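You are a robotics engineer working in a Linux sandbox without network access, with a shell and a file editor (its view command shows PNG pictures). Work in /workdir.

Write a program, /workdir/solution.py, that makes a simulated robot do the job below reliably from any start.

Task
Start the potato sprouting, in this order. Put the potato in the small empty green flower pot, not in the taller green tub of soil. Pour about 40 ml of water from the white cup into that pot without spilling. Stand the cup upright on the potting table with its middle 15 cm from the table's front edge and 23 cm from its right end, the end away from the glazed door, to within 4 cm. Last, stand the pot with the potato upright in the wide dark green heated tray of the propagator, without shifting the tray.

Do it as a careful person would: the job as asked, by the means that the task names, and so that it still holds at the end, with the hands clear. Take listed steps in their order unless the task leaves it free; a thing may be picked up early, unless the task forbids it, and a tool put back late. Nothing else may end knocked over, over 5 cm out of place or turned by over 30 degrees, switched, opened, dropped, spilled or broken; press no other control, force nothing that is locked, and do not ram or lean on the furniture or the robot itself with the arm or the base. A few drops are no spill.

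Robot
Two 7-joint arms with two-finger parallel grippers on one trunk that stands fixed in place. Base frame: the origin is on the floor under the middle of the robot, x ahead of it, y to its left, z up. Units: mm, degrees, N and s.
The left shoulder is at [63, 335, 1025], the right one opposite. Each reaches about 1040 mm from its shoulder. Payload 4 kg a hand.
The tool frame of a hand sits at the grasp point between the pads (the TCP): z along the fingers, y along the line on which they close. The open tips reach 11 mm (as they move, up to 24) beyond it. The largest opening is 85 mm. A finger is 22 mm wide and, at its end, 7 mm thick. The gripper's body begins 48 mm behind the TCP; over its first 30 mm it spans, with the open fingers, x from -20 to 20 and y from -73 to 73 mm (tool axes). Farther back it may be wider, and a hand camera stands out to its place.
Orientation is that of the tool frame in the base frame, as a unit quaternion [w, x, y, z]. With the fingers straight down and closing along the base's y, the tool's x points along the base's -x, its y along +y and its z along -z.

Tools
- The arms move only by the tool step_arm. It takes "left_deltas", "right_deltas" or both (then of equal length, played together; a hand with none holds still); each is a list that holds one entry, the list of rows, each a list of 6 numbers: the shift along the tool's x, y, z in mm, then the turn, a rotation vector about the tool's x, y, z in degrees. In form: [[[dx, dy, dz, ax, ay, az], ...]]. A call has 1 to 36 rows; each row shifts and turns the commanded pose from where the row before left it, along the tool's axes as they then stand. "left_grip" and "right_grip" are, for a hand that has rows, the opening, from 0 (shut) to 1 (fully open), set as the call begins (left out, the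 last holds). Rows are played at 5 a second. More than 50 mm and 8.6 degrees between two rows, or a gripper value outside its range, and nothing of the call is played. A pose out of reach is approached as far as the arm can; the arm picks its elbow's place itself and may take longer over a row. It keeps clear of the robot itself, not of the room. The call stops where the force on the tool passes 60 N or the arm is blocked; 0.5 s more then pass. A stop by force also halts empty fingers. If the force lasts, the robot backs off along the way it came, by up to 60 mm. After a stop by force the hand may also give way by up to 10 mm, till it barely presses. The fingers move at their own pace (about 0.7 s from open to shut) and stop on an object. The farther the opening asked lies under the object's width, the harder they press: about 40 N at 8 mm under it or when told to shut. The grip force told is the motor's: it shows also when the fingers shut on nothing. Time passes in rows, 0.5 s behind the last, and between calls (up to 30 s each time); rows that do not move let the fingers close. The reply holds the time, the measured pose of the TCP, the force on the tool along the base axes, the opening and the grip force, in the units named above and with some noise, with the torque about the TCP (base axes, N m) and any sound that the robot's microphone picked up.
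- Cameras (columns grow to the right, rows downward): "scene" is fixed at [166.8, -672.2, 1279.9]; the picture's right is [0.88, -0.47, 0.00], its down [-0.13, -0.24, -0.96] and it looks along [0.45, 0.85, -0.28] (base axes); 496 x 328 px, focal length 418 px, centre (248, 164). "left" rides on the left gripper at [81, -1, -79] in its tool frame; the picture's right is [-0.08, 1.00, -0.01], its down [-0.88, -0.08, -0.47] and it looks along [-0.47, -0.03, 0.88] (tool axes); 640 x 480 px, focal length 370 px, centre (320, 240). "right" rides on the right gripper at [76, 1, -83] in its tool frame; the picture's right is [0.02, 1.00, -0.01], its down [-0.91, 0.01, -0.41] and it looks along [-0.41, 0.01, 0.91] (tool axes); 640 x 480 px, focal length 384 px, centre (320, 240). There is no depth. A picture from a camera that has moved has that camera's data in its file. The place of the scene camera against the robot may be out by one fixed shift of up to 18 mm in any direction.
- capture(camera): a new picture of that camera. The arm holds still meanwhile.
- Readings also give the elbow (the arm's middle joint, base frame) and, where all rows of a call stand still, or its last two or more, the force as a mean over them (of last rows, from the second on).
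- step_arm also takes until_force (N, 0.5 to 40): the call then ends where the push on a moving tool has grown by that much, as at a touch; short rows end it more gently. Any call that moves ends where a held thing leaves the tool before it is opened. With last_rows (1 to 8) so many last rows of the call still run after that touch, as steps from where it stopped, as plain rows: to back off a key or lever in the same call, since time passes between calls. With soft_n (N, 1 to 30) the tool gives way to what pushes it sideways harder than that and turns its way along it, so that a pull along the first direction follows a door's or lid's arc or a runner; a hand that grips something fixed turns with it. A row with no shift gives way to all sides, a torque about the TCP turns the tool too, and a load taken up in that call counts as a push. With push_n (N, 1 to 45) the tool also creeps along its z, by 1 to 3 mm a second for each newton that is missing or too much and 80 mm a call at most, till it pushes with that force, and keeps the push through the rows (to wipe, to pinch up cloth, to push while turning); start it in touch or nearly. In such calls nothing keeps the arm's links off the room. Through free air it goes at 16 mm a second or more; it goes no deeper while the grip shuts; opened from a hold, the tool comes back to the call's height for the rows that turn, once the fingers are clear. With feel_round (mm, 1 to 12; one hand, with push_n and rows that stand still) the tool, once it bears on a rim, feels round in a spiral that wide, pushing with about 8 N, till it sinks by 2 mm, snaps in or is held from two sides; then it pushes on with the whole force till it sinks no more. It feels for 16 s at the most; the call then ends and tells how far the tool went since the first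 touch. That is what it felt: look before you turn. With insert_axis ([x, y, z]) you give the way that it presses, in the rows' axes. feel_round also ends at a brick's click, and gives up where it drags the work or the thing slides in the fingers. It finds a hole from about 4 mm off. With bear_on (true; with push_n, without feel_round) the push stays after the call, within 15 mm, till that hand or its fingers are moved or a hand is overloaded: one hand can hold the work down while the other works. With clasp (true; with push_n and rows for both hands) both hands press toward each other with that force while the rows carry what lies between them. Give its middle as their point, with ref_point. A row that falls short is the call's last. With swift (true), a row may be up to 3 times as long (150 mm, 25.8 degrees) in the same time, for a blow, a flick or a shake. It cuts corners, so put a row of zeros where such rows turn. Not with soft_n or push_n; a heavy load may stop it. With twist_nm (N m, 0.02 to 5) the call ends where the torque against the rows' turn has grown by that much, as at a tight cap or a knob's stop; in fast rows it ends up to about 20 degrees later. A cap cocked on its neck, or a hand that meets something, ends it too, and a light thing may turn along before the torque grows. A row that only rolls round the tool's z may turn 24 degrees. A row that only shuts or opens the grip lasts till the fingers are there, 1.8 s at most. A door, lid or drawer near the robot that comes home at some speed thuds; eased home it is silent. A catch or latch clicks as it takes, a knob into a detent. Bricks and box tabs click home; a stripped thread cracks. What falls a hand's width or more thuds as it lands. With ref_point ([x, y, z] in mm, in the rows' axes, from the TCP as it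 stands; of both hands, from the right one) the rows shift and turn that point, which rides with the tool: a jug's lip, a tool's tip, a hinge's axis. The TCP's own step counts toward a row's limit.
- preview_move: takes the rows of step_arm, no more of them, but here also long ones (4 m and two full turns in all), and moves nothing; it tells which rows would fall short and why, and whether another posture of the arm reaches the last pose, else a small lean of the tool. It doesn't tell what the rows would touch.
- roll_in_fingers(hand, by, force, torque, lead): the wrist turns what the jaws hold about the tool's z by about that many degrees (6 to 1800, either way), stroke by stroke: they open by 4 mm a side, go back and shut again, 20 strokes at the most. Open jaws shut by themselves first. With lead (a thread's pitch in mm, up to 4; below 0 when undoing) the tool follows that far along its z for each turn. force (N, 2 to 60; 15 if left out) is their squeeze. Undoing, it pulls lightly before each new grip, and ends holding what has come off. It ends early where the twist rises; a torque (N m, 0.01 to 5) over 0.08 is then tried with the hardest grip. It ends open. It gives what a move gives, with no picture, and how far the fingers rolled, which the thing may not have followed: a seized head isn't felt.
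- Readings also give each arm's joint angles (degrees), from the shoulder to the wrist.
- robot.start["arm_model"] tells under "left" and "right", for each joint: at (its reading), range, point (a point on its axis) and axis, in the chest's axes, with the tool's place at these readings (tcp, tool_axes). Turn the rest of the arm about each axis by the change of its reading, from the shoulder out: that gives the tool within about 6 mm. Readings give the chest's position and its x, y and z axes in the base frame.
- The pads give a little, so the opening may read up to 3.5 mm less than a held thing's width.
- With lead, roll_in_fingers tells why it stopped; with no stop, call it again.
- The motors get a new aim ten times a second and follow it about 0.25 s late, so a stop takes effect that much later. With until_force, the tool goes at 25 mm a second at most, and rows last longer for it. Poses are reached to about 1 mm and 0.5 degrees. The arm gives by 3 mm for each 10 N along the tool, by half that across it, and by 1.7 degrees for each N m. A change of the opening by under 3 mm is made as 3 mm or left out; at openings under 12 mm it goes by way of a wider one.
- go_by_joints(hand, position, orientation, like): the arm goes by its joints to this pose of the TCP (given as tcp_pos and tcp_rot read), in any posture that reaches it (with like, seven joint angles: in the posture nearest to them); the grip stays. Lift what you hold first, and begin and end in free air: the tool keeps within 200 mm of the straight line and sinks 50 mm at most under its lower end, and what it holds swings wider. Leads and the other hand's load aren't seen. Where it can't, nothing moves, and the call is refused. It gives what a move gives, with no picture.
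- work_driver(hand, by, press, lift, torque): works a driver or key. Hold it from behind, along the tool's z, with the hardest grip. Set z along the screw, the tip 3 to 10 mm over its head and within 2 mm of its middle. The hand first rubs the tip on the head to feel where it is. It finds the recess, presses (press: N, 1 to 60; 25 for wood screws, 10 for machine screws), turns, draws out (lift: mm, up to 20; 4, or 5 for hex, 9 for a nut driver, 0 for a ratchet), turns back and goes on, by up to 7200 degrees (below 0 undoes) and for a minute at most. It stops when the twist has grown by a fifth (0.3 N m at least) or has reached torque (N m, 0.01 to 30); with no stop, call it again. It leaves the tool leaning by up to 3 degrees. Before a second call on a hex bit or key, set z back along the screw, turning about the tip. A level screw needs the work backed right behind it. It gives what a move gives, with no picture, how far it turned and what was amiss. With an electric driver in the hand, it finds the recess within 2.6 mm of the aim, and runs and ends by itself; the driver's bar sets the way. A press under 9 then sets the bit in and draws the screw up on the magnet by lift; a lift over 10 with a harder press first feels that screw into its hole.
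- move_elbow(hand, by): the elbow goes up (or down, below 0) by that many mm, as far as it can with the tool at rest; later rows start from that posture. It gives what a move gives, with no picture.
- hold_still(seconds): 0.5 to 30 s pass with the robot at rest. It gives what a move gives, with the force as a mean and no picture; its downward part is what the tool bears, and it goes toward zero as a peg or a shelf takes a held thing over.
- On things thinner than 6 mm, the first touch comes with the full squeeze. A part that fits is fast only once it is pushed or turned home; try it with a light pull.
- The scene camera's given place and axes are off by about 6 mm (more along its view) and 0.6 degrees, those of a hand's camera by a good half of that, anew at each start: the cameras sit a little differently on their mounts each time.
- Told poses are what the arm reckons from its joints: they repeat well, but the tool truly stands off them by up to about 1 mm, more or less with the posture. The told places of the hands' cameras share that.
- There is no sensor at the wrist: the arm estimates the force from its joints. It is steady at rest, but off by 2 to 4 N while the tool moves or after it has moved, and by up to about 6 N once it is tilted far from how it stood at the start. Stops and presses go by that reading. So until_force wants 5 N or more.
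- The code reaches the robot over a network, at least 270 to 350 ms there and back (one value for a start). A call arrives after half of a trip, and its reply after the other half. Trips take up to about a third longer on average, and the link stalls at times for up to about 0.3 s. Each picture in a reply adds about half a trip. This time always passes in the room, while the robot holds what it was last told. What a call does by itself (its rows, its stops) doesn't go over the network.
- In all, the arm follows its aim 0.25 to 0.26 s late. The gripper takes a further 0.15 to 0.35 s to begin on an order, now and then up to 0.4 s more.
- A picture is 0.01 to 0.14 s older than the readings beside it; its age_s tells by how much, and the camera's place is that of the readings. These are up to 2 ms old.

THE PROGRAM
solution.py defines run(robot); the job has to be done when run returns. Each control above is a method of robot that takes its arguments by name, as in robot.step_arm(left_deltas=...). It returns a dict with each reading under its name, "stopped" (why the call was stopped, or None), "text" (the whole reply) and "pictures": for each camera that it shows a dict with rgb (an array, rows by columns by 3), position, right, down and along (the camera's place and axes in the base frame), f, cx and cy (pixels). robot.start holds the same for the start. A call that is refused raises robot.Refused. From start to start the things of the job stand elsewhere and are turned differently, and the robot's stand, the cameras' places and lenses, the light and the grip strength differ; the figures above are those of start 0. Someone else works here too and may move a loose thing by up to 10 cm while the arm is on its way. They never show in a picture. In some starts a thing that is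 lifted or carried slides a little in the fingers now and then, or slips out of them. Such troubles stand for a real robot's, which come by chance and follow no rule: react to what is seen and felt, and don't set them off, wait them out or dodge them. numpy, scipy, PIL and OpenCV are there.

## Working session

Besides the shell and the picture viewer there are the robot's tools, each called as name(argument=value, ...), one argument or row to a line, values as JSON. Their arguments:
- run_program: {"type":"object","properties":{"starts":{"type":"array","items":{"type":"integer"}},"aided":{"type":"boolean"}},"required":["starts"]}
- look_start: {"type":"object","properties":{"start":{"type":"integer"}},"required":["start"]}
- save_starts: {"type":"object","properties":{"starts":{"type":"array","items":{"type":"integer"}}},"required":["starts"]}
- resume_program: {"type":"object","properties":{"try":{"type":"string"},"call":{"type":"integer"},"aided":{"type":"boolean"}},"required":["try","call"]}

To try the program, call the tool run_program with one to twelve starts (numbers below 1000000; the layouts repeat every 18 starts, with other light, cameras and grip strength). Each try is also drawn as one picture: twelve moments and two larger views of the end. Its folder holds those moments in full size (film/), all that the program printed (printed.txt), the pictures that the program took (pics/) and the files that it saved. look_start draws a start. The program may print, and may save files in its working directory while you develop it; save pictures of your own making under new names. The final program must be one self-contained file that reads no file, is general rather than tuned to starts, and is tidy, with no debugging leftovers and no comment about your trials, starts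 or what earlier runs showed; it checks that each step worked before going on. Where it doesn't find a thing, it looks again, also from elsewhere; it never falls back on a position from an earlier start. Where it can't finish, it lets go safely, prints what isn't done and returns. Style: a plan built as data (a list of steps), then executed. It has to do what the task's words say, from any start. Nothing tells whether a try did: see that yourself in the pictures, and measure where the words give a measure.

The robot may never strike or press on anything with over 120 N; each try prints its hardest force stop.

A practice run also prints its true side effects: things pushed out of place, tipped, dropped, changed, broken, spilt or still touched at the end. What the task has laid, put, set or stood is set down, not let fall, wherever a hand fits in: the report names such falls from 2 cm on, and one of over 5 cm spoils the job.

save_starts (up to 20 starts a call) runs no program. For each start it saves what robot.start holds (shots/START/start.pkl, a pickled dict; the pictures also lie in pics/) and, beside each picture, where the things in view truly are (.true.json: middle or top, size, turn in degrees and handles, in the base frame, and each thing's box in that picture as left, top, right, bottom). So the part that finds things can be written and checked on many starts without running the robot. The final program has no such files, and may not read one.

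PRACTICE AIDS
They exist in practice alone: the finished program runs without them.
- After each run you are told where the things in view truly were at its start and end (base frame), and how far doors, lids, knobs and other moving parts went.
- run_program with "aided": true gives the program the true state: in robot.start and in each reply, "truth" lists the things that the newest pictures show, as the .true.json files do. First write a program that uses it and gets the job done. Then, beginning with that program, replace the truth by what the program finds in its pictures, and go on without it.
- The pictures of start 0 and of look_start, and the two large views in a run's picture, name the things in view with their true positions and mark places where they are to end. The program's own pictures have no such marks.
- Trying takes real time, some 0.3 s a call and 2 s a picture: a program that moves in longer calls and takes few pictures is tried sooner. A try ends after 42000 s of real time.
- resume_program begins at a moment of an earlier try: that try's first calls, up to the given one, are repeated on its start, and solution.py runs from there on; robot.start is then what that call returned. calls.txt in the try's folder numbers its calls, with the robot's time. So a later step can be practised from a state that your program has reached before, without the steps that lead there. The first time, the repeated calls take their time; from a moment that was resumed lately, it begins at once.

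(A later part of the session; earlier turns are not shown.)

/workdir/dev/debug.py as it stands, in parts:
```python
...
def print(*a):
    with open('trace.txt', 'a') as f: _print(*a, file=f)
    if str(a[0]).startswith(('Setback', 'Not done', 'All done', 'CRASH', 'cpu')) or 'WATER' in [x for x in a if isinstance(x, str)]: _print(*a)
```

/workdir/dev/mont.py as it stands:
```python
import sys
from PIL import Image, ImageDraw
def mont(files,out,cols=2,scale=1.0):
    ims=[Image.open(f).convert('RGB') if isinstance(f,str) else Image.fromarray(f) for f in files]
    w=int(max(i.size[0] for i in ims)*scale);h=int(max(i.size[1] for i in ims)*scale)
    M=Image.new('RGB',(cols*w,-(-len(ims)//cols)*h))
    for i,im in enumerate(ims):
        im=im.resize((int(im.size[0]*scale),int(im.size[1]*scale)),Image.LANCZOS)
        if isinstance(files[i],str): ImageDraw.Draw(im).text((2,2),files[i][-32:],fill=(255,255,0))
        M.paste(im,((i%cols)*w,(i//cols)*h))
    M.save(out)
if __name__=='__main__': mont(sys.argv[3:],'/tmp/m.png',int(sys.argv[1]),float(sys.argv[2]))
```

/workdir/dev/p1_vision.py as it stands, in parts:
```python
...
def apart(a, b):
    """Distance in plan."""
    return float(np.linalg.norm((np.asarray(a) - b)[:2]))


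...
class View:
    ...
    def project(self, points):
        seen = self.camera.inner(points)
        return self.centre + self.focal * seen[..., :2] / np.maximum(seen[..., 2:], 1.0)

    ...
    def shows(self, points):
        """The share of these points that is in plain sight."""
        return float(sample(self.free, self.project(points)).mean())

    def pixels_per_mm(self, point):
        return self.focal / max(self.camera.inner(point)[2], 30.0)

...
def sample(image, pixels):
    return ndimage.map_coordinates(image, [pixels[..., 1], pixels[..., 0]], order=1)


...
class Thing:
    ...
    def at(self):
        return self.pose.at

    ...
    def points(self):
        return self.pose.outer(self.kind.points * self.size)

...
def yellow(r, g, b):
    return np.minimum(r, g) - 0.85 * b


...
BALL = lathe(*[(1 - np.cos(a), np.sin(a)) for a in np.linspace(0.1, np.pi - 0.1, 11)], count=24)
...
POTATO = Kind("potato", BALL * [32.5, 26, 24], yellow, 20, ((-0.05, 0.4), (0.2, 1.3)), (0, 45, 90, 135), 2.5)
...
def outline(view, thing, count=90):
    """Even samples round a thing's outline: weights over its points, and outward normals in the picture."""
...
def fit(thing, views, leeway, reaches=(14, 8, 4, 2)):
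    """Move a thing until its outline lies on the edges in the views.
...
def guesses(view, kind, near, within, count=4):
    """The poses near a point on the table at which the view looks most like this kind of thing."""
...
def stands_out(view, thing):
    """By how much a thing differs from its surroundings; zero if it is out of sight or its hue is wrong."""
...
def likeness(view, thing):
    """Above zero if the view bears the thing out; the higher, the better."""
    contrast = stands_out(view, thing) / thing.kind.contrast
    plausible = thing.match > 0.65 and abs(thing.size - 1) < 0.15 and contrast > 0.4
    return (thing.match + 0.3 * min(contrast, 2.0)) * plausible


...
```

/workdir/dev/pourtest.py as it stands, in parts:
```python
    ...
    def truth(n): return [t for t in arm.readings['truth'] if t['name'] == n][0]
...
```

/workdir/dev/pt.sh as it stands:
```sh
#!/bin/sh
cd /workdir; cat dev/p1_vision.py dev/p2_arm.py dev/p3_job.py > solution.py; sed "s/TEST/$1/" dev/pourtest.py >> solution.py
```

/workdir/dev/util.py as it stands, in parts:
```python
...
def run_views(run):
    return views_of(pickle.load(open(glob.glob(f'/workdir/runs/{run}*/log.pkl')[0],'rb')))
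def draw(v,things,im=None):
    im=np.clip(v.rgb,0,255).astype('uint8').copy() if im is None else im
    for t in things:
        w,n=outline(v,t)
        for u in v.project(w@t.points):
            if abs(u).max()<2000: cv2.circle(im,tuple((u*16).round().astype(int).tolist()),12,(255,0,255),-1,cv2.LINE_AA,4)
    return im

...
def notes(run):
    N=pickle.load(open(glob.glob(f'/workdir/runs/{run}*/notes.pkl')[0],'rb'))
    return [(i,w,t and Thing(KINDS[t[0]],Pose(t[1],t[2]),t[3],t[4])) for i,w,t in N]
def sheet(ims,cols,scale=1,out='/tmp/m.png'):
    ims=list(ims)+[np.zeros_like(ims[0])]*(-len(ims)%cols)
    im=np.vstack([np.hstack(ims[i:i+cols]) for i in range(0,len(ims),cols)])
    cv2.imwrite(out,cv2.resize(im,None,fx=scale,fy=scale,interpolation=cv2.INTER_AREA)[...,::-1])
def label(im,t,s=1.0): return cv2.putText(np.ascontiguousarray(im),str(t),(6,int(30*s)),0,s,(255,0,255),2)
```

```bash
cd /workdir && cat dev/p2_arm.py dev/debug.py dev/util.py dev/tr.py dev/show.py
```

```text
# ---------------------------------------------------------------- arms

FULLY_OPEN = 85.0


class Setback(Exception):
    """A step did not work as it should."""


class Arm:
    """One arm with its gripper and camera. load is the thing it holds, in the tool frame."""

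    def __init__(self, robot, side):
        self.robot, self.side, self.readings = robot, side, dict(robot.start)
        self.outward = 1 if side == "left" else -1
        self.shoulder = np.array([63.0, 335.0 * self.outward, 1025.0])
        self.aim, self.load = self.pose, None
        self.mount, self.gain = calibrate(View(robot.start["pictures"][side], self.pose, self.opening))

    def reading(self, name):
        return self.readings[f"{self.side}_{name}"]

    @property
    def pose(self):
        axes = Rotation.from_quat(np.roll(self.reading("tcp_rot"), -1)).as_matrix()
        return Pose(np.array(self.reading("tcp_pos"), float), axes)

    @property
    def opening(self):
        return min(self.reading("gripper_width"), FULLY_OPEN)

    @property
    def squeezing(self):
        return self.reading("gripper_force") > 6 and self.opening > 30

    def carried(self, pose=None):
        """The load in the base frame, with the hand where it is or at this pose."""
        return replace(self.load, pose=(pose or self.pose) @ self.load.pose)

    def hold(self, thing):
        """Note that this thing, as it now stands in the base frame, rides with the hand."""
        self.load = replace(thing, pose=self.pose.inverse() @ thing.pose)

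    def call(self, control, **arguments):
        try:
            reply = getattr(self.robot, control)(**arguments)
        except self.robot.Refused as refusal:
            raise Setback(f"{control} was refused: {refusal}") from refusal
        self.readings.update(reply)
        return reply

    def view(self):
        picture = self.call("capture", camera=self.side)["pictures"][self.side]
        return View(picture, self.pose, self.opening, self.mount, self.gain)

    def rows(self, poses):
        steps = [before.inverse() @ after for before, after in zip([self.aim] + poses, poses)]
        return {f"{self.side}_deltas": [[np.r_[step.at, turn_vector(step.axes)].tolist() for step in steps]]}

    def play(self, way, mm, degrees, **options):
        """Follow a way in rows of this length; tells why it stopped early, or None."""
        poses, stopped = list(subdivide(self.aim, way, mm, degrees)), None
        while poses and not stopped:
            part, poses = poses[:36], poses[36:]
            stopped = self.call("step_arm", **self.rows(part), **options)["stopped"]
            miss = self.pose.inverse() @ part[-1]
            if not stopped and (np.linalg.norm(miss.at) > 8 or np.linalg.norm(turn_vector(miss.axes)) > 4):
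                stopped = "it fell short"
            self.aim = self.pose if stopped else part[-1]
            if self.load and not self.squeezing:
                name, self.load = self.load.kind.name, None
                raise Setback(f"the {name} slipped out of the fingers")
        return stopped

    def move(self, *way, mm=12.0, degrees=4.0):
        stopped = self.play(way, mm, degrees)
        if stopped:
            raise Setback(f"the {self.side} arm did not arrive: {stopped}")

    def lower_onto(self, pose):
        """Go down until something bears the load, which is expected at this pose."""
        for _ in range(3):
            before = self.pose.at[2]
            touched = self.play([pose.shifted(-8 * UP)], 1.5, 2.0, until_force=5)
            if not touched or self.pose.at[2] < pose.at[2] + 4 or self.pose.at[2] > before - 1:
                return

    def grip(self, opening):
        order = {f"{self.side}_grip": float(np.clip(opening / FULLY_OPEN, 0, 1))}
        self.call("step_arm", **self.rows([self.aim] * 5), **order)

    def can_follow(self, way):
        poses = list(subdivide(self.aim, way, 150, 40))
        return not poses or "every row is in reach" in self.call("preview_move", **self.rows(poses))["text"]

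    def bearing(self, pose):
        """The direction of a pose from the shoulder, and the hand's heading against that."""
        direction = heading_of(pose.at - self.shoulder)
        return direction, wrap(hand_angles(pose)[0] - direction)

    def strain(self, pose):
        """How awkward a pose is with the elbow up; under 1 is easy."""
        wrist = backed(pose, 310).at - self.shoulder
        reach = np.linalg.norm(wrist)
        dip = np.degrees(np.arccos(np.clip((314 ** 2 + reach ** 2 - 421 ** 2) / (628 * reach), -1, 1)))
        forearm = turn(dip * towards(heading_of(wrist) + 90)) @ wrist / reach
        bend = np.degrees(np.arccos(forearm @ pose.axes[:, 2]))
        twist = wrap(hand_angles(pose)[0] - heading_of(wrist))
        return ((reach - 500) / 190) ** 6 + (bend / 100) ** 8 + (twist / 130) ** 4

    def halfway(self, start, goal):
        """The pose between two others that turns the wrist the way round on which it has room."""
        heading = (sum(self.bearing(start)) + sum(self.bearing(goal))) / 2
        return hand_pose((start.at + goal.at) / 2, heading, (hand_angles(start)[1] + hand_angles(goal)[1]) / 2)

    def raise_elbow(self):
        if self.reading("elbow")[2] < self.shoulder[2] + 200:
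            self.call("move_elbow", hand=self.side, by=250)

    def unwind(self):
        """Take the twist out of the upper arm, with the hand staying where it is."""
        swivel, pitch, twist, *others = self.reading("joint angles")
        like = [wrap(swivel - twist), float(pitch * np.cos(np.radians(twist))), 0.0, *others]
        self.call("go_by_joints", hand=self.side, position=self.reading("tcp_pos"),
                  orientation=self.reading("tcp_rot"), like=like)
        self.aim = self.pose


# ======== development only
import pickle, time, traceback
_run = run
_NOTES = []; _W = []; _Z = []
class _Recorder:
    def __init__(self, robot):
        self._r, self.start, self.Refused, self.log, self.clock = robot, robot.start, robot.Refused, [('start', robot.start)], 0
    def __getattr__(self, name):
        def call(**k):
            rep = getattr(self._r, name)(**k)
            self.log.append((name, dict(rep, args=k))); self.clock = rep.get('clock', self.clock)
            extra = [l for l in rep['text'].split('\n') if l and not l.startswith(('left', 'right', 'chest', 'clock'))]
            if name == 'preview_move':
                if 'every row is in reach' not in rep['text']: print('   preview:', rep['text'][:110].replace('\n', ' '))
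            elif name != 'capture' and extra: print('   #%d' % (len(self.log) - 1), str(extra)[:200])
            return rep
        return call
def _wrap(owner, name, show):
    f = getattr(owner, name) if isinstance(owner, type) else owner[name]
    def g(*a, **k):
        out = f(*a, **k); show(out, *a, **k); return out
    if isinstance(owner, type): setattr(owner, name, g)
    else: owner[name] = g
def _n(v): return np.round(v, 1).tolist()
def run(robot):
    rec = _Recorder(robot)
    def tag(): return '#%d t%.0f' % (len(rec.log) - 1, rec.clock)
    def keep(what, t): _NOTES.append((len(rec.log) - 1, what, t and (t.kind.name, t.at, t.pose.axes, t.size, t.match)))
    def noticed(out, b, v, kind, within):
        t = b.things[kind] if out else None; keep('notice', t)
        print(tag(), 'see', kind.name, t and (_n(t.at), round(float(t.size), 3), round(t.match, 2), round(stands_out(v, t))))
    def looked(out, b, arm):
        if arm.load:
            t = arm.carried(); keep('load', t); print(tag(), 'load', _n(arm.load.on_axis(.5)), _n(arm.load.pose.axes[:, 2] * 57.3), round(t.match, 2), 'w', arm.opening, arm.reading('gripper_force'))
    _wrap(Bench, 'notice', noticed); _wrap(Bench, 'look', looked)
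    _wrap(Bench, 'travel', lambda out, b, arm, goal: print(tag(), 'at', arm.side, np.round(goal.at).tolist(), np.round(hand_angles(goal)).tolist(), 'J', np.round(arm.reading('joint angles')).astype(int).tolist(), 'E', round(arm.reading('elbow')[2])))
    _wrap(globals(), 'gauge', lambda out, v, c: (keep('water', c), _W.append(round(float(out[0]), 1)), print(tag(), 'water', round(out[0], 1), 'tilt', round(c.pose.tilt, 1), round(out[1].pose.tilt, 1))))
    _wrap(globals(), 'table_corner', lambda out, v, h: print(tag(), 'corner', out and (_n(out.at), _n(heading_of(out.axes[:, 0])))))
    _wrap(Arm, 'lower_onto', lambda out, arm, pose: print(tag(), 'touch at', _n(arm.pose.at[2] - pose.at[2])))
    def traced(f):
        def g(b, arm, *a):
            print(tag(), '==', f.__name__); f(b, arm, *a)
            if f.__name__ == 'survey':
                _Z.append(round(float(b.height), 1))
                for t in b.things.values(): keep('survey', t); print('   ', t.kind.name, _n(t.at), round(heading_of(t.pose.axes[:, 0])), round(t.size, 3), round(t.match, 2))
        return g
    for step in PLAN:
        step.actions[:] = [(traced(a[0]), *a[1:]) for a in step.actions]
    try:
        _run(rec)
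    except Exception:
        print('CRASH', traceback.format_exc())
    finally:
        print('cpu', round(time.process_time()), tag(), 'water', _W, 'z', _Z)
        pickle.dump([(t, {k: ({c: dict(p) for c, p in v.items()} if k == 'pictures' else v) for k, v in r.items()}) for t, r in rec.log], open('log.pkl', 'wb'))
        pickle.dump(_NOTES, open('notes.pkl', 'wb'))
_print = print
def print(*a):
    with open('trace.txt', 'a') as f: _print(*a, file=f)
    if str(a[0]).startswith(('Setback', 'Not done', 'All done', 'CRASH', 'cpu')) or 'WATER' in [x for x in a if isinstance(x, str)]: _print(*a)
import sys; sys.path.insert(0,'/workdir/dev')
import pickle, json, numpy as np, cv2, glob
from p1_vision import *
from vis0 import shot, q2m
from mont import mont
np.set_printoptions(suppress=True,precision=2,linewidth=170)
def toolpose(r,h): return Pose(np.array(r[h+'_tcp_pos'],float),q2m(r[h+'_tcp_rot']))
def views_of(L):
    cal={};last={};out=[]
    for i,(tag,r) in enumerate(L):
        last.update(r)
        for h,p in r.get('pictures',{}).items():
            if h=='scene': continue
            a=(p,toolpose(last,h),last[h+'_gripper_width'])
            if h not in cal: cal[h]=calibrate(View(*a))
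            v=View(*a,*cal[h]); v.tag=tag; v.i=i; v.hand=h; v.truth={t['name']:t for t in r.get('truth') or []}; v.clock=last['clock']; out.append(v)
    return out
def run_views(run):
    return views_of(pickle.load(open(glob.glob(f'/workdir/runs/{run}*/log.pkl')[0],'rb')))
def draw(v,things,im=None):
    im=np.clip(v.rgb,0,255).astype('uint8').copy() if im is None else im
    for t in things:
        w,n=outline(v,t)
        for u in v.project(w@t.points):
            if abs(u).max()<2000: cv2.circle(im,tuple((u*16).round().astype(int).tolist()),12,(255,0,255),-1,cv2.LINE_AA,4)
    return im

KINDS={k.name:k for k in (POTATO,POT,CUP,TRAY,CLAY_POT,TUB)}
def notes(run):
    N=pickle.load(open(glob.glob(f'/workdir/runs/{run}*/notes.pkl')[0],'rb'))
    return [(i,w,t and Thing(KINDS[t[0]],Pose(t[1],t[2]),t[3],t[4])) for i,w,t in N]
def sheet(ims,cols,scale=1,out='/tmp/m.png'):
    ims=list(ims)+[np.zeros_like(ims[0])]*(-len(ims)%cols)
    im=np.vstack([np.hstack(ims[i:i+cols]) for i in range(0,len(ims),cols)])
    cv2.imwrite(out,cv2.resize(im,None,fx=scale,fy=scale,interpolation=cv2.INTER_AREA)[...,::-1])
def label(im,t,s=1.0): return cv2.putText(np.ascontiguousarray(im),str(t),(6,int(30*s)),0,s,(255,0,255),2)
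import sys; sys.path.insert(0,'/workdir/dev')
from util import *
L=pickle.load(open(glob.glob(f'/workdir/runs/{sys.argv[1]}*/log.pkl')[0],'rb'))
last={}; R={}
for i,(t,r) in enumerate(L):
    R.update(r)
    for o in r.get('truth') or []:
        if o['name'] in ('potato','nursery pot','degreaser cup','clay pot') and (len(sys.argv)<3 or o['name'].endswith(tuple(sys.argv[2:]))):
            c=np.r_[o['centre'],o['tilt']]
            if o['name'] not in last or abs(c-last[o['name']]).max()>2.5: print(i,t[:4],R['clock'],o['name'][-6:],c,o['yaw'],'L',np.round(R['left_tcp_pos']),'R',np.round(R['right_tcp_pos'])); last[o['name']]=c
import sys; sys.path.insert(0,'/workdir/dev')
from util import *
cols,scale=int(sys.argv[1]),float(sys.argv[2]); ims=[]
for a in sys.argv[3:]:
    run,idx=a.split(':'); V=run_views(run); N=notes(run)
    for i in idx.split(','):
        v=next(v for v in V if v.i>=int(i)); ims.append(label(draw(v,[t for j,w,t in N if j==v.i and t]),v.i))
sheet(ims,cols,scale)
```

```bash
cd /workdir && head -60 runs/015_start5/trace.txt | cut -c1-170; sed -n 45,60p runs/015_start4/calls.txt | cut -c1-120
```

```text
#0 t0 == view_corner
#1 t6 at right [470.0, -410.0, 1220.0] [0.0, 15.0] J [9, 4, 27, 72, -6, 89, 16] E 1444
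#1 t6 at right [470.0, -410.0, 1220.0] [-0.0, 15.0] J [9, 4, 27, 72, -6, 89, 16] E 1444
#2 t6 corner ([416.2, -427.9, 900.0], 2.0)
#2 t6 at right [470.0, -410.0, 1220.0] [0.0, 15.0] J [9, 4, 27, 72, -6, 89, 16] E 1444
Done: find the table's front right corner
#2 t6 at right [470.0, -410.0, 1220.0] [0.0, 15.0] J [9, 4, 27, 72, -6, 89, 16] E 1444
#2 t6 == survey
#3 t13 at left [480.0, 200.0, 1200.0] [18.0, 37.0] J [21, -1, -16, 90, 32, 70, -61] E 1446
#4 t13 see pot ([496.2, 87.8, 900.0], 1.012, 1.0, 64)
#5 t16 at left [480.0, -50.0, 1200.0] [18.0, 37.0] J [50, 29, -23, 54, 48, 95, -81] E 1395
#6 t16 see pot ([495.9, 87.8, 900.0], 1.013, 1.0, 78)
    pot [496.1, 87.8, 900.2] 0 1.012 1.0
    potato [430.2, 265.6, 900.2] 1 1.014 1.0
    cup [492.8, -43.8, 900.2] 0 1.013 1.0
    tray [727.9, 84.6, 900.2] 2 1.005 0.96
    clay pot [513.3, 447.9, 900.2] 0 1.008 1.0
    tub [729.6, 470.6, 900.2] 0 1.006 0.97
Done: find the things on the table
#6 t16 == take
#9 t24 at left [406.0, 265.0, 1016.0] [1.0, 15.0] J [5, -1, -9, 116, 4, 51, -17] E 1445
#10 t24 see potato ([430.5, 264.5, 900.2], 1.026, 0.98, 38)
#12 t27 see potato ([430.6, 264.6, 900.2], 1.026, 0.99, 29)
#14 t29 see potato None
Setback: the potato is not in front of the fingers.
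#17 t37 at left [466.0, 105.0, 1050.0] [-30.0, 25.0] J [13, 6, -17, 105, 2, 44, -1] E 1443
#18 t37 see cup ([493.3, -44.7, 900.2], 1.017, 0.96, 36)
#18 t37 see pot ([496.7, 87.0, 900.2], 1.011, 1.0, 82)
#19 t37 == take
#22 t44 at left [406.0, 264.0, 1016.0] [2.0, 15.0] J [6, -1, -8, 116, 5, 51, -19] E 1445
#23 t44 see potato ([430.5, 264.6, 900.2], 1.024, 0.94, 37)
#25 t46 see potato ([430.5, 264.5, 900.2], 1.024, 1.0, 30)
#27 t48 see potato None
Setback: the potato is not in front of the fingers.
#30 t55 at left [466.0, 104.0, 1050.0] [-30.0, 25.0] J [14, 6, -17, 105, 3, 44, -2] E 1443
#31 t55 see cup ([493.0, -44.6, 900.2], 1.017, 0.98, 32)
#31 t55 see pot ([496.3, 87.0, 900.2], 1.011, 1.0, 70)
#32 t55 == take
#35 t61 at left [406.0, 264.0, 1016.0] [2.0, 15.0] J [6, -2, -8, 116, 5, 51, -18] E 1445
#36 t61 see potato ([430.7, 264.6, 900.2], 1.024, 0.94, 37)
#38 t64 see potato ([430.6, 264.6, 900.2], 1.024, 0.99, 30)
#40 t66 see potato None
Setback: the potato is not in front of the fingers.
#43 t73 at left [466.0, 104.0, 1050.0] [-30.0, 25.0] J [14, 6, -16, 105, 2, 44, -1] E 1443
#44 t73 see cup ([493.2, -44.6, 900.2], 1.017, 0.98, 40)
#44 t73 see pot ([496.6, 87.1, 900.2], 1.011, 1.0, 85)
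#45 t73 == take
#48 t79 at left [406.0, 264.0, 1016.0] [1.0, 15.0] J [6, -2, -8, 116, 4, 51, -17] E 1445
#49 t79 see potato ([430.5, 264.5, 900.2], 1.024, 0.96, 32)
#51 t81 see potato ([430.8, 264.6, 900.2], 1.024, 0.99, 31)
#53 t84 see potato None
Setback: the potato is not in front of the fingers.
#56 t91 at left [466.0, 105.0, 1050.0] [-30.0, 25.0] J [14, 6, -16, 105, 2, 44, -1] E 1443
#57 t91 see cup ([493.2, -44.6, 900.2], 1.017, 0.98, 37)
#57 t91 see pot ([496.7, 87.1, 900.2], 1.011, 1.0, 79)
#58 t91 == take
#61 t96 at left [406.0, 264.0, 1016.0] [1.0, 15.0] J [6, -1, -7, 116, 4, 51, -17] E 1445
#62 t96 see potato ([430.6, 264.6, 900.2], 1.026, 0.97, 35)
#64 t99 see potato ([430.6, 264.6, 900.2], 1.024, 0.99, 31)
#66 t101 see potato None
45 81.1 s step_arm
46 81.5 s capture
47 83.3 s step_arm
48 83.8 s capture
49 84.5 s preview_move
50 87.8 s step_arm
51 88.2 s capture
52 88.8 s capture
53 95.0 s step_arm
54 95.5 s capture
55 96.8 s step_arm
56 97.2 s capture
57 98.5 s step_arm
58 99.0 s capture
59 100.2 s step_arm
60 100.6 s capture
```

```bash
cd /workdir && cat > /tmp/a.py <<'E'
import sys; sys.path.insert(0,'/workdir/dev')
from util import *
V=run_views('015_start5'); N=notes('015_start5')
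ims=[]
for i in (12,14,27):
    v=next(v for v in V if v.i==i)
    last=[t for j,w,t in N if j<i and t and t.kind is POTATO][-1]
    t=fit(Thing(POTATO,last.pose,1.0),[v],[30,30,0,0,0,60,.03])
    print(i,t.at,t.size,t.match,stands_out(v,t), v.shows(t.points))
    w,n=outline(v,t); px=v.project(w@t.points); step=n*max(2,1.5*2.5*v.pixels_per_mm(t.points.mean(0)))
    print(' clear',(np.minimum(sample(v.free,px-step),sample(v.free,px+step))>.99).mean())
    im=draw(v,[t]); im[v.free==0]//=2
    ims.append(im)
sheet(ims,3,0.8)
E
python /tmp/a.py
```

```text
12 [430.59 264.59 900.18] 1.0262733600684006 0.9888888888888889 29.307132720947266 1.0
 clear 1.0
14 [430.42 264.65 900.18] 1.0125052600951596 0.8111111111111111 6.205016136169434 1.0
 clear 1.0
27 [430.42 264.72 900.18] 1.0124185723638668 0.8333333333333334 6.636018753051758 1.0
 clear 1.0
```

View /tmp/m.png

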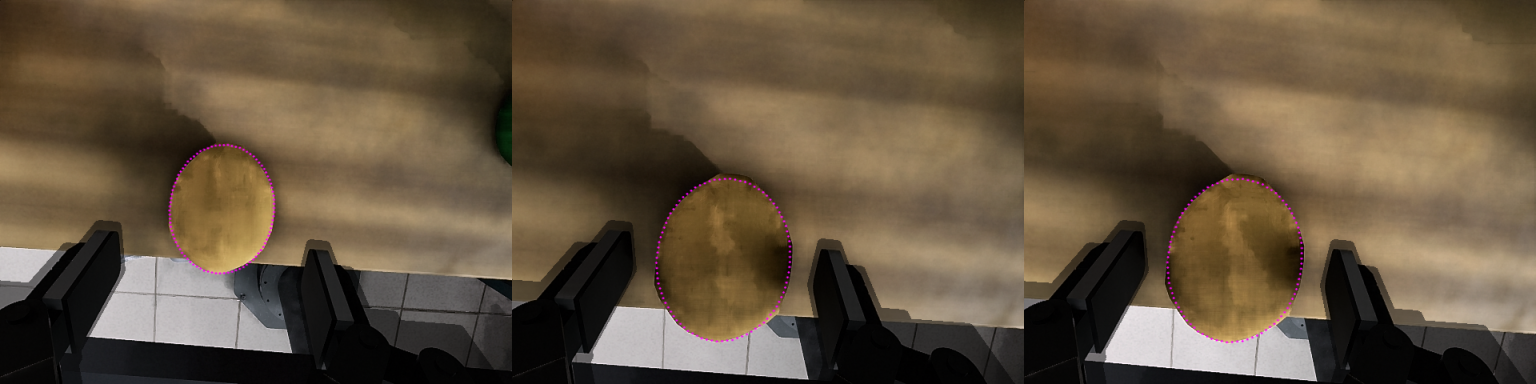

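```bash
cd /workdir && cat > /tmp/a.py <<'E'
import sys; sys.path.insert(0,'/workdir/dev')
from util import *
import os
from multiprocessing import Pool
cols={'old':yellow,'ratio':lambda r,g,b:70*np.log((np.minimum(r,g)+12)/(b+12)),'ratio30':lambda r,g,b:100*np.log((np.minimum(r,g)+30)/(b+30)),
 'sqrt':lambda r,g,b:16*(np.sqrt(np.minimum(r,g)+5)-np.sqrt(0.95*b+5))}
def job(run):
    out=[]
    V={v.i:v for v in run_views(run)}; N=notes(run); last=None
    for i,w,t in N:
        if t and t.kind is POTATO:
            v=V.get(i)
            if v is None or w=='survey': continue
            row=[]
            for n,c in cols.items():
                POTATO.colour=c
                f=fit(t,[v],[30,30,0,0,0,60,.03] if w!='load' else [12,12,12,0,0,0,0]); row+=[f.match,stands_out(v,f)]
            out.append((run,i,w,row))
    if run=='015_start5':
        t=[t for j,w,t in N if j<14 and t and t.kind is POTATO][-1]; v=V[14]; row=[]
        for n,c in cols.items():
            POTATO.colour=c
            f=fit(t,[v],[30,30,0,0,0,60,.03]); row+=[f.match,stands_out(v,f)]
        out=out[:3]+[(run,14,'bad',row)]
    return out
runs=[r for r in sorted(os.listdir('runs')) if os.path.exists(f'runs/{r}/notes.pkl') and r[:3] in('007','010','015')]
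with Pool(4) as p:
    for o in p.map(job,runs):
        for run,i,w,row in o: print(run,i,w,np.array(row))
E
nproc; python /tmp/a.py
```

```text
2
010_start1 10 notice [ 1.   44.02  1.   14.41  1.   19.12  1.   26.07]
010_start1 13 notice [ 0.99 38.67  1.   14.77  1.   19.9   1.   23.87]
010_start1 15 notice [ 0.98 29.55  1.   15.37  1.   20.2   1.   22.25]
010_start1 17 notice [ 0.89 13.93  1.   14.72  1.   18.4   1.   17.33]
010_start1 19 notice [ 0.7   8.53  1.   13.83  0.96 19.76  0.96 22.47]
010_start1 21 load [ 0.75  3.01  0.88 13.96  0.8  16.21  0.78 12.81]
010_start1 25 load [ 0.82 24.8   0.95 47.95  0.93 52.82  0.79 35.89]
010_start1 28 load [ 0.74 18.69  0.95 37.62  0.92 40.37  0.92 33.5 ]
010_start2 12 notice [ 0.99 27.2   0.98 12.84  0.99 17.48  1.   19.31]
010_start2 18 notice [ 0.91 21.47  0.96 14.83  1.   21.26  1.   21.99]
010_start2 23 notice [ 1.   31.27  0.99 11.4   1.   17.32  1.   21.6 ]
010_start2 25 notice [ 1.   20.03  1.   12.9   1.   18.98  1.   19.96]
010_start2 27 notice [ 0.9   9.6   0.93 14.82  0.94 17.02  0.97 16.16]
010_start2 29 notice [ 0.87 14.54  0.95 13.96  0.95 17.52  0.97 16.35]
010_start2 31 load [ 0.81  7.05  0.97 13.26  0.94 15.53  0.89 13.82]
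010_start2 34 load [ 0.85 15.05  0.98 39.68  0.98 43.58  0.98 33.08]
010_start2 37 load [ 0.84 18.73  0.87 38.05  0.89 42.66  0.89 36.12]
010_start3 10 notice [ 1.   28.24  1.    5.73  1.   10.53  1.   15.02]
010_start3 12 notice [ 1.   21.66  0.99  6.08  1.   11.46  1.   14.7 ]
010_start3 14 notice [ 0.99 15.02  0.93  7.06  0.96 11.2   0.98 12.25]
010_start3 16 notice [ 0.92 14.94  0.95  6.35  0.94 10.07  0.9  12.62]
010_start3 18 load [0.84 7.13 0.89 6.26 0.94 9.19 0.84 7.77]
010_start3 28 notice [ 0.96 41.65  0.96  4.01  0.98 13.33  0.98 19.64]
010_start3 31 notice [ 0.99 40.93  1.    3.93  1.   12.61  1.   21.14]
010_start3 33 notice [ 1.   25.79  1.    5.6   1.   13.2   1.   17.13]
010_start3 35 notice [ 0.78  8.9   0.88  7.61  0.9  12.6   0.87 11.92]
010_start3 39 load [ 0.67 -6.1   0.86 10.71  0.89 10.17  0.87  5.46]
010_start3 42 load [ 0.9  21.21  0.97 40.53  0.97 42.9   0.98 35.34]
010_start3 45 load [ 0.85 27.8   0.97 36.73  0.97 41.47  0.92 35.31]
015_start4 10 notice [ 1.   22.93  1.   16.23  1.   20.6   1.   20.7 ]
015_start4 13 notice [ 1.   22.7   0.99 14.74  0.99 19.45  0.99 20.64]
015_start4 16 notice [ 1.   25.68  1.   13.69  1.   19.52  1.   20.7 ]
015_start4 18 notice [ 0.98 23.27  1.   14.3   1.   19.79  1.   21.04]
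015_start4 20 notice [ 0.93 14.84  0.99 13.3   0.99 17.26  0.99 16.43]
015_start4 24 load [ 0.71 -0.52  0.95 13.31  0.93 14.01  0.92  9.83]
015_start4 27 load [ 0.95 19.8   0.96 40.78  0.98 44.3   0.96 35.89]
015_start4 30 load [ 0.81 19.02  0.89 37.    0.86 42.16  0.89 35.87]
015_start5 10 notice [ 0.98 37.79  0.91 14.32  0.93 19.47  0.93 23.04]
015_start5 12 notice [ 0.99 29.13  0.93 14.57  0.96 19.17  0.98 21.06]
015_start5 23 notice [ 0.94 37.14  0.9  13.28  0.93 18.39  0.93 22.2 ]
015_start5 14 bad [ 0.81  6.21  1.   17.99  0.98 20.11  0.98 14.56]
015_start6 12 notice [ 0.89 26.29  0.96  7.84  0.99 11.6   1.   15.68]
015_start6 14 notice [ 0.89 27.08  0.93  8.44  0.93 12.58  1.   16.42]
015_start6 16 notice [ 0.79  8.42  0.88  9.23  0.86 12.19  0.84 12.56]
015_start6 20 load [ 0.6  -7.03  0.75  8.8   0.84 10.69  0.79  9.55]
015_start6 23 load [ 0.68  1.    0.79 25.62  0.79 22.59  0.79 12.37]
015_start6 26 load [ 0.65  0.61  0.7  27.16  0.7  30.3   0.66 18.85]
015_start7 10 notice [ 0.98 30.06  0.98 12.71  0.99 17.69  1.   22.89]
015_start7 21 notice [ 1.   38.32  1.   12.09  1.   19.29  1.   23.67]
015_start7 24 notice [ 0.99 28.8   1.   14.89  1.   21.52  1.   21.76]
015_start7 26 notice [ 0.99 30.85  1.   15.69  1.   21.58  1.   21.74]
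015_start7 28 notice [ 0.93 12.73  1.   16.42  1.   20.16  0.98 16.92]
015_start7 30 notice [ 0.81 10.57  0.97 17.08  0.95 19.54  0.95 16.09]
015_start7 32 load [ 0.86  7.15  1.   16.81  0.98 18.47  0.98 15.39]
015_start7 35 load [ 0.89 27.13  0.97 39.43  0.97 44.35  0.97 37.01]
015_start7 38 load [ 0.94 33.4   0.97 40.41  0.97 44.8   0.97 40.22]
```

```bash
cd /workdir && python - <<'E'
import re
s=open('dev/p1_vision.py').read()
s=s.replace("    return np.minimum(r, g) - 0.85 * b\n","    return 140 * np.log((np.minimum(r, g) + 35) / (b + 35))\n")
open('dev/p1_vision.py','w').write(s)
E
cat > /tmp/fp.py <<'E'
import sys; sys.path.insert(0,'/workdir/dev')
from util import *
import os
from multiprocessing import Pool
def job(run):
    out=[]
    V=run_views(run); N=notes(run)
    z=[t for j,w,t in N if w=='survey'][0].at[2]
    seen=[]
    for v in V:
        if any(np.linalg.norm(v.camera.at-s)<25 for s in seen): continue
        seen.append(v.camera.at)
        tr=v.truth.get('potato')
        G=guesses(v,POTATO,np.array([560,100,z]),440)
        hit=False
        for p in G:
            f=fit(Thing(POTATO,p),[v],[30,30,0,0,0,60,.03]); l=likeness(v,f)
            ok=tr is not None and apart(f.at,tr['centre'])<10
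            hit|=ok and l>0
            if not ok and f.match>0.5 and stands_out(v,f)>4: out.append(f'{run} {v.i} FALSE {f.at} s{f.size:.2f} m{f.match:.2f} c{stands_out(v,f):.0f} l{l:.2f} {tr and tr["centre"]}')
        if tr and abs(tr['centre'][2]-z-24)<6 and not hit and v.shows(np.array(tr['centre'])+BALL*20)>0.7: out.append(f'{run} {v.i} MISS {tr["centre"]}')
    return out
runs=[r for r in sorted(os.listdir('runs')) if os.path.exists(f'runs/{r}/notes.pkl') and r[:3] in('007','010','015')]
with Pool(2) as p:
    for o in p.map(job,runs): print('\n'.join(o))
E
time python /tmp/fp.py
```

```text
010_start1 113 FALSE [461.3  105.72 897.03] s0.83 m0.83 c36 l0.00 [457.0, 95.0, 933.0]
010_start1 129 FALSE [730.13  82.39 897.03] s0.91 m0.60 c16 l0.00 [714.0, 73.0, 937.0]
010_start2 37 FALSE [348.68 162.44 891.57] s0.99 m0.61 c4 l0.00 [476.0, 77.0, 977.0]
010_start2 37 FALSE [438.81  95.39 891.57] s1.20 m0.53 c9 l0.00 [476.0, 77.0, 977.0]
010_start2 144 FALSE [752.47  52.51 891.57] s0.85 m0.86 c48 l0.00 [753.0, 63.0, 923.0]
010_start3 0 FALSE [ 380.74 -190.34  896.22] s0.98 m0.63 c5 l0.00 [594.0, 256.0, 923.0]
010_start3 0 FALSE [379.47 236.45 896.22] s0.97 m0.59 c5 l0.00 [594.0, 256.0, 923.0]
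010_start3 0 MISS [594.0, 256.0, 923.0]
010_start3 54 FALSE [564.96 100.14 896.22] s1.00 m0.75 c24 l1.10 [533.0, 67.0, 931.0]
010_start3 139 FALSE [777.17  42.16 896.22] s0.97 m0.60 c21 l0.00 [768.0, 37.0, 958.0]
010_start3 144 FALSE [783.87  47.49 896.22] s0.82 m0.63 c32 l0.00 [768.0, 37.0, 935.0]
015_start4 30 FALSE [481.65  38.82 902.05] s1.14 m0.80 c14 l1.00 [509.0, 28.0, 983.0]
015_start4 161 FALSE [590.95  61.94 902.05] s0.98 m0.62 c12 l0.00 [584.0, 49.0, 937.0]

015_start6 26 FALSE [480.8   52.16 891.8 ] s1.07 m0.76 c10 l0.90 [498.0, 42.0, 970.0]
015_start6 36 FALSE [518.68  64.92 891.8 ] s1.09 m0.66 c15 l0.88 [493.0, 38.0, 923.0]
015_start6 72 FALSE [183.43 -82.61 891.8 ] s1.02 m0.83 c14 l1.04 [493.0, 37.0, 923.0]
015_start7 38 FALSE [421.09  92.33 899.25] s1.13 m0.69 c5 l0.00 [450.0, 76.0, 981.0]
015_start7 48 FALSE [473.15 111.79 899.25] s1.02 m0.63 c6 l0.00 [449.0, 78.0, 931.0]
015_start7 50 FALSE [481.38 111.62 899.25] s1.03 m0.72 c20 l1.03 [449.0, 78.0, 931.0]
015_start7 175 FALSE [442.81  87.8  899.25] s0.94 m0.61 c5 l0.00 [448.0, 76.0, 931.0]
real	0m23.571s
user	0m45.515s
sys	0m0.885s
```

```bash
cd /workdir && sed -n '/== pour/,/== take/p' runs/015_start4/trace.txt | grep -v "see " | cut -c1-110 | head -50; dev/pt.sh "go(48,72,1.0)"
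```

```text
#48 t83 == pour
#50 t88 at left [417.0, -4.0, 1031.0] [10.0, 50.0] J [67, 20, -6, 107, 61, 64, -118] E 1420
#51 t88 load [-6.2, 0.5, 10.0] [43.9, 0.0, -36.9] 0.94 w 64.1 25.2
#52 t88 water 59.1 tilt 0.2 0.9
#54 t95 load [-6.6, 0.7, 9.5] [44.5, -0.3, -36.1] 0.94 w 64.1 24.8
#56 t97 load [-6.6, 0.7, 9.5] [44.5, -0.3, -36.1] 0.94 w 64.1 25.1
#58 t98 load [-6.6, 0.7, 9.5] [44.5, -0.3, -36.1] 0.94 w 64.1 24.8
#60 t100 load [-6.6, 0.7, 9.5] [44.5, -0.3, -36.1] 0.94 w 64.1 24.8
#62 t102 load [-6.6, 0.7, 9.5] [44.5, -0.3, -36.1] 0.94 w 64.1 25.1
#64 t104 load [-6.6, 0.7, 9.5] [44.5, -0.3, -36.1] 0.94 w 64.1 25.0
#66 t106 load [-6.6, 0.7, 9.5] [44.5, -0.3, -36.1] 0.94 w 64.1 25.0
#68 t107 load [-7.0, 0.1, 11.1] [44.5, -0.3, -36.1] 0.89 w 64.1 25.5
#71 t114 at left [417.0, -4.0, 1032.0] [10.0, 51.0] J [68, 20, -5, 107, 62, 64, -118] E 1419
#72 t114 load [-7.0, 0.1, 11.1] [44.5, -0.3, -36.1] 0.89 w 64.1 25.3
#73 t114 water 57.2 tilt 0.1 0.5
#75 t121 load [-7.2, 0.3, 10.9] [44.7, -0.6, -35.8] 0.89 w 64.1 25.2
#77 t122 load [-7.2, 0.3, 10.9] [44.7, -0.6, -35.8] 0.89 w 64.1 25.0
#79 t124 load [-7.2, 0.3, 10.9] [44.7, -0.6, -35.8] 0.89 w 64.1 24.5
#81 t126 load [-7.2, 0.3, 10.9] [44.7, -0.6, -35.8] 0.89 w 64.1 24.8
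#83 t128 load [-7.2, 0.3, 10.9] [44.7, -0.6, -35.8] 0.89 w 64.1 24.5
#85 t129 load [-7.2, 0.3, 10.9] [44.7, -0.6, -35.8] 0.89 w 64.1 25.2
#87 t131 load [-7.2, 0.3, 10.9] [44.7, -0.6, -35.8] 0.89 w 64.1 24.9
#89 t133 load [-7.2, 0.3, 10.9] [44.7, -0.6, -35.8] 0.89 w 64.1 25.1
#91 t134 load [-7.2, 0.3, 10.9] [44.7, -0.6, -35.8] 0.89 w 64.1 25.4
#93 t136 load [-7.2, 0.3, 10.9] [44.7, -0.6, -35.8] 0.89 w 64.1 25.0
#95 t138 load [-7.2, 0.3, 10.9] [44.7, -0.6, -35.8] 0.89 w 64.1 24.6
#97 t140 load [-7.2, 0.3, 10.9] [44.7, -0.6, -35.8] 0.89 w 64.1 24.7
#99 t141 load [-7.2, 0.3, 10.9] [44.7, -0.6, -35.8] 0.89 w 64.1 24.4
#101 t143 load [-7.2, 0.3, 10.9] [44.7, -0.6, -35.8] 0.89 w 64.1 24.4
#103 t145 load [-7.2, 0.3, 10.9] [44.7, -0.6, -35.8] 0.89 w 64.1 24.6
#105 t147 load [-7.2, 0.3, 10.9] [44.7, -0.6, -35.8] 0.89 w 64.1 24.5
#107 t148 load [-7.2, 0.3, 10.9] [44.7, -0.6, -35.8] 0.89 w 64.1 24.4
#109 t150 load [-7.2, 0.3, 10.9] [44.7, -0.6, -35.8] 0.89 w 64.1 23.9
#111 t152 load [-7.2, 0.3, 10.9] [44.7, -0.6, -35.8] 0.89 w 64.1 24.7
#113 t154 load [-7.2, 0.3, 10.9] [44.7, -0.6, -35.8] 0.89 w 64.1 24.1
#115 t155 load [-6.3, 0.1, 8.9] [44.8, -0.6, -35.8] 0.89 w 64.1 24.2
#118 t162 at left [412.0, 21.0, 1030.0] [-5.0, 51.0] J [66, 11, -4, 122, 73, 49, -117] E 1438
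#119 t162 load [-6.3, 0.1, 8.9] [44.8, -0.6, -35.8] 0.89 w 64.1 24.1
#121 t165 at left [494.0, 9.0, 1030.0] [10.0, 51.0] J [61, 23, 0, 104, 65, 56, -112] E 1412
#122 t165 load [-6.3, 0.1, 8.9] [44.8, -0.6, -35.8] 0.89 w 64.1 24.6
#123 t165 water 26.7 tilt 0.1 3.1
#125 t173 load [-5.2, -0.1, 10.2] [42.9, -0.3, -38.0] 0.89 w 64.1 23.3
#127 t175 load [-5.2, -0.1, 10.2] [42.9, -0.3, -38.0] 0.89 w 64.1 24.1
#129 t177 load [-5.2, -0.1, 10.2] [42.9, -0.3, -38.0] 0.89 w 64.1 24.0
#131 t178 load [-5.2, -0.1, 10.2] [42.9, -0.3, -38.0] 0.89 w 64.1 23.9
#133 t180 load [-5.2, -0.1, 10.2] [42.9, -0.3, -38.0] 0.89 w 64.1 23.4
#135 t182 load [-5.2, -0.1, 10.2] [42.9, -0.3, -38.0] 0.89 w 64.1 23.9
#137 t184 load [-5.2, -0.1, 10.2] [42.9, -0.3, -38.0] 0.89 w 64.1 23.5
#139 t185 load [-4.6, 0.2, 8.5] [43.0, -0.2, -37.9] 0.72 w 64.1 23.4
#142 t191 at left [494.0, 13.0, 1029.0] [10.0, 49.0] J [61, 22, 2, 104, 61, 53, -108] E 1416
```

resume_program(
  try="015_start4",
  call=52,
  aided=true,
)

```text
start 4: the program ran to its end; ended at 108 s after 6 calls; force stops 0; side effects: degreaser cup is still touched; picture: runs/017_start4/film.png
truly, at the start (base frame, mm): potato middle [514.0, 247.0, 928.0], turned -114.0 degrees; nursery pot middle [506.0, 30.0, 940.0], turned 141.0 degrees; degreaser cup middle [515.0, -138.0, 940.0], turned -93.0 degrees; potting table top top [521.0, -18.0, 904.0], turned -93.0 degrees; propagator tray top [761.0, -31.0, 908.0], turned -93.0 degrees; grow light switch middle [710.0, -159.0, 1247.0], turned to -14.0 degrees (shut -14.0, open 14.0); propagator heat dial middle [645.0, 75.0, 930.0], turned to 0.0 degrees (shut 0.0, open 180.0); clay pot middle [577.0, 353.0, 958.0], turned -125.0 degrees
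truly, at the end (base frame, mm): potato middle [507.0, 32.0, 936.0], turned -2.0 degrees; nursery pot middle [508.0, 31.0, 940.0], turned 143.0 degrees; degreaser cup middle [422.0, -1.0, 1022.0], turned -53.0 degrees; propagator tray top [761.0, -31.0, 908.0], turned -93.0 degrees; propagator heat dial middle [645.0, 75.0, 930.0], turned to 0.0 degrees (shut 0.0, open 180.0); grow light switch middle [710.0, -159.0, 1247.0], turned to -14.0 degrees (shut -14.0, open 14.0); clay pot middle [577.0, 353.0, 958.0], turned -125.0 degrees; heated propagator middle [771.0, -32.0, 1082.0], turned -93.0 degrees; garden rag middle [740.0, -406.0, 906.0], its own corners [[653.0, -360.0, 905.0], [653.0, -361.0, 907.0], [830.0, -374.0, 907.0], [831.0, -372.0, 905.0]], 57% lying open
truly, parts that move: grow light switch turns from -14 (shut) to 14 (open) degrees: -14 at the start, -14 to -14 on the way, -14 at the end; propagator heat dial turns from 0 (shut) to 180 (open) degrees: 0 at the start, 0 to 0 on the way, 0 at the end
107.7 [508.  31. 904.] [508.  31. 904.]
```

```bash
cd /workdir && python dev/tr.py 015_start4 "ry pot" | cut -c1-110 | head; python dev/tr.py 015_start7 "ry pot" | cut -c1-110| head -8; grep water runs/015_start7/trace.txt; ls runs/017_start4 runs/017_start4/pics; python dev/show.py 4 0.62 015_start4:83,91,97,103,109,115,119,122
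```

```text
0 star 0.0 ry pot [506.  30. 940.   0.] 141.0 L [ 357.  118. 1208.] R [ 351. -136. 1187.]
117 prev 159.1 ry pot [556.  28. 941.   2.] 137.0 L [ 478.    5. 1030.] R [ 470. -410. 1220.]
118 step 161.5 ry pot [584.  47. 940.   0.] 104.0 L [ 412.   22. 1030.] R [ 470. -410. 1220.]
166 step 235.2 ry pot [584.  48. 960.   0.] 104.0 L [ 467.  410. 1222.] R [579.  45. 976.]
169 step 241.7 ry pot [763. -37. 966.   0.] 89.0 L [ 467.  410. 1222.] R [757. -39. 982.]
171 step 243.4 ry pot [763. -37. 958.   0.] 89.0 L [ 467.  410. 1222.] R [757. -39. 975.]
172 step 247.0 ry pot [763. -36. 944.   0.] 89.0 L [ 467.  410. 1222.] R [757. -38. 961.]
0 star 0.0 ry pot [449.  77. 937.   0.] -94.0 L [ 336.  170. 1215.] R [ 359. -110. 1223.]
182 step 235.0 ry pot [449.  77. 956.   0.] -78.0 L [ 470.  410. 1219.] R [442.  73. 970.]
185 step 241.5 ry pot [683.  26. 959.   0.] -93.0 L [ 470.  410. 1219.] R [674.  24. 973.]
187 step 242.9 ry pot [683.  26. 951.   0.] -93.0 L [ 470.  410. 1219.] R [674.  24. 965.]
188 step 246.0 ry pot [684.  26. 941.   0.] -93.0 L [ 470.  410. 1219.] R [676.  24. 955.]
#60 t94 water 60.1 tilt 0.2 0.9
#110 t139 water 27.2 tilt 0.3 0.5
#136 t166 water 25.1 tilt 0.2 1.1
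#160 t192 water 23.4 tilt 0.1 1.0
Done: pour the water into the pot
cpu 13 #195 t258 water [60.1, 27.2, 25.1, 23.4] z [899.3]
runs/017_start4:
calls.txt
film
film.png
pics
printed.txt
solution.py

runs/017_start4/pics:
067_left.json
067_left.png
072_left.json
072_left.png
076_left.json
076_left.png
```

View /tmp/m.png

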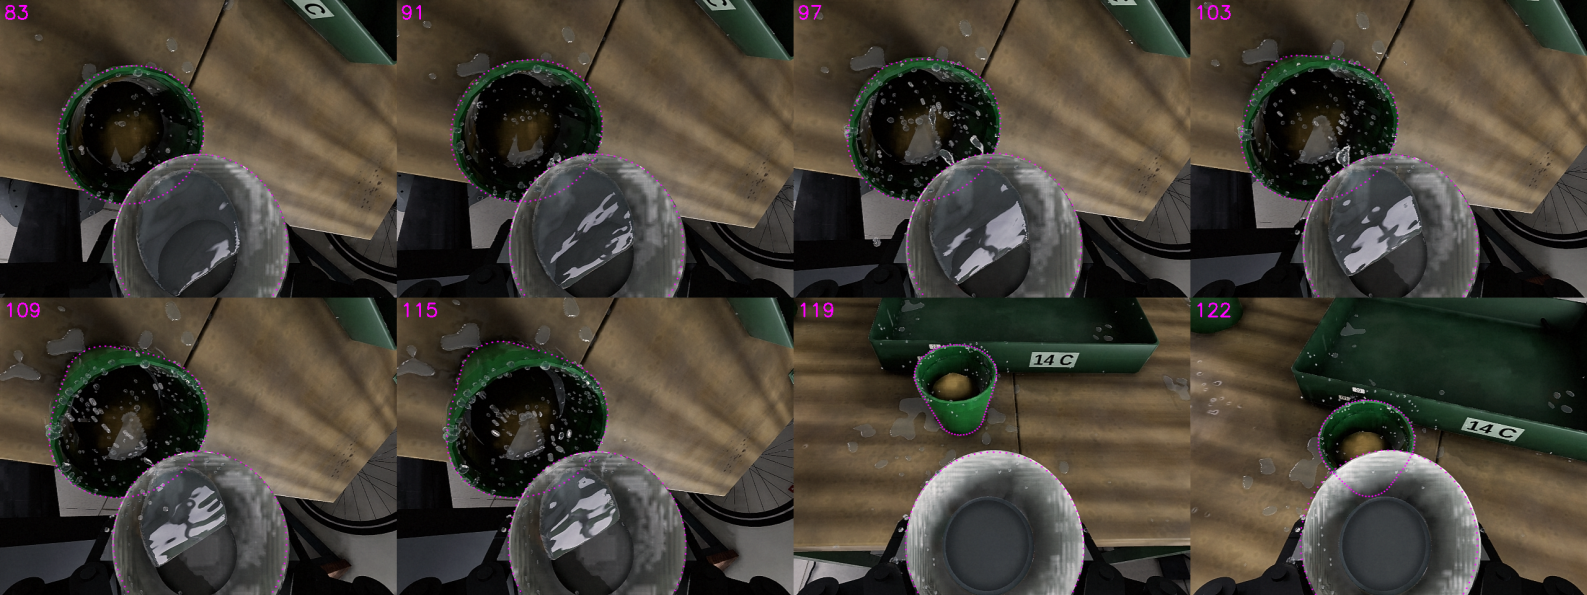

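```bash
cd /workdir && cat > dev/pics.py <<'E'
import sys,glob; sys.path.insert(0,'/workdir/dev')
from util import *
ims=[]
for run in sys.argv[3:]:
    fs=sorted(glob.glob(f'/workdir/runs/{run}*/pics/*.png'))
    ims+=[label(cv2.imread(f)[...,::-1],run) for f in fs[-2:]]
sheet(ims,int(sys.argv[1]),float(sys.argv[2]))
E
python dev/pics.py 2 1 017
```

```text
(no output)
```

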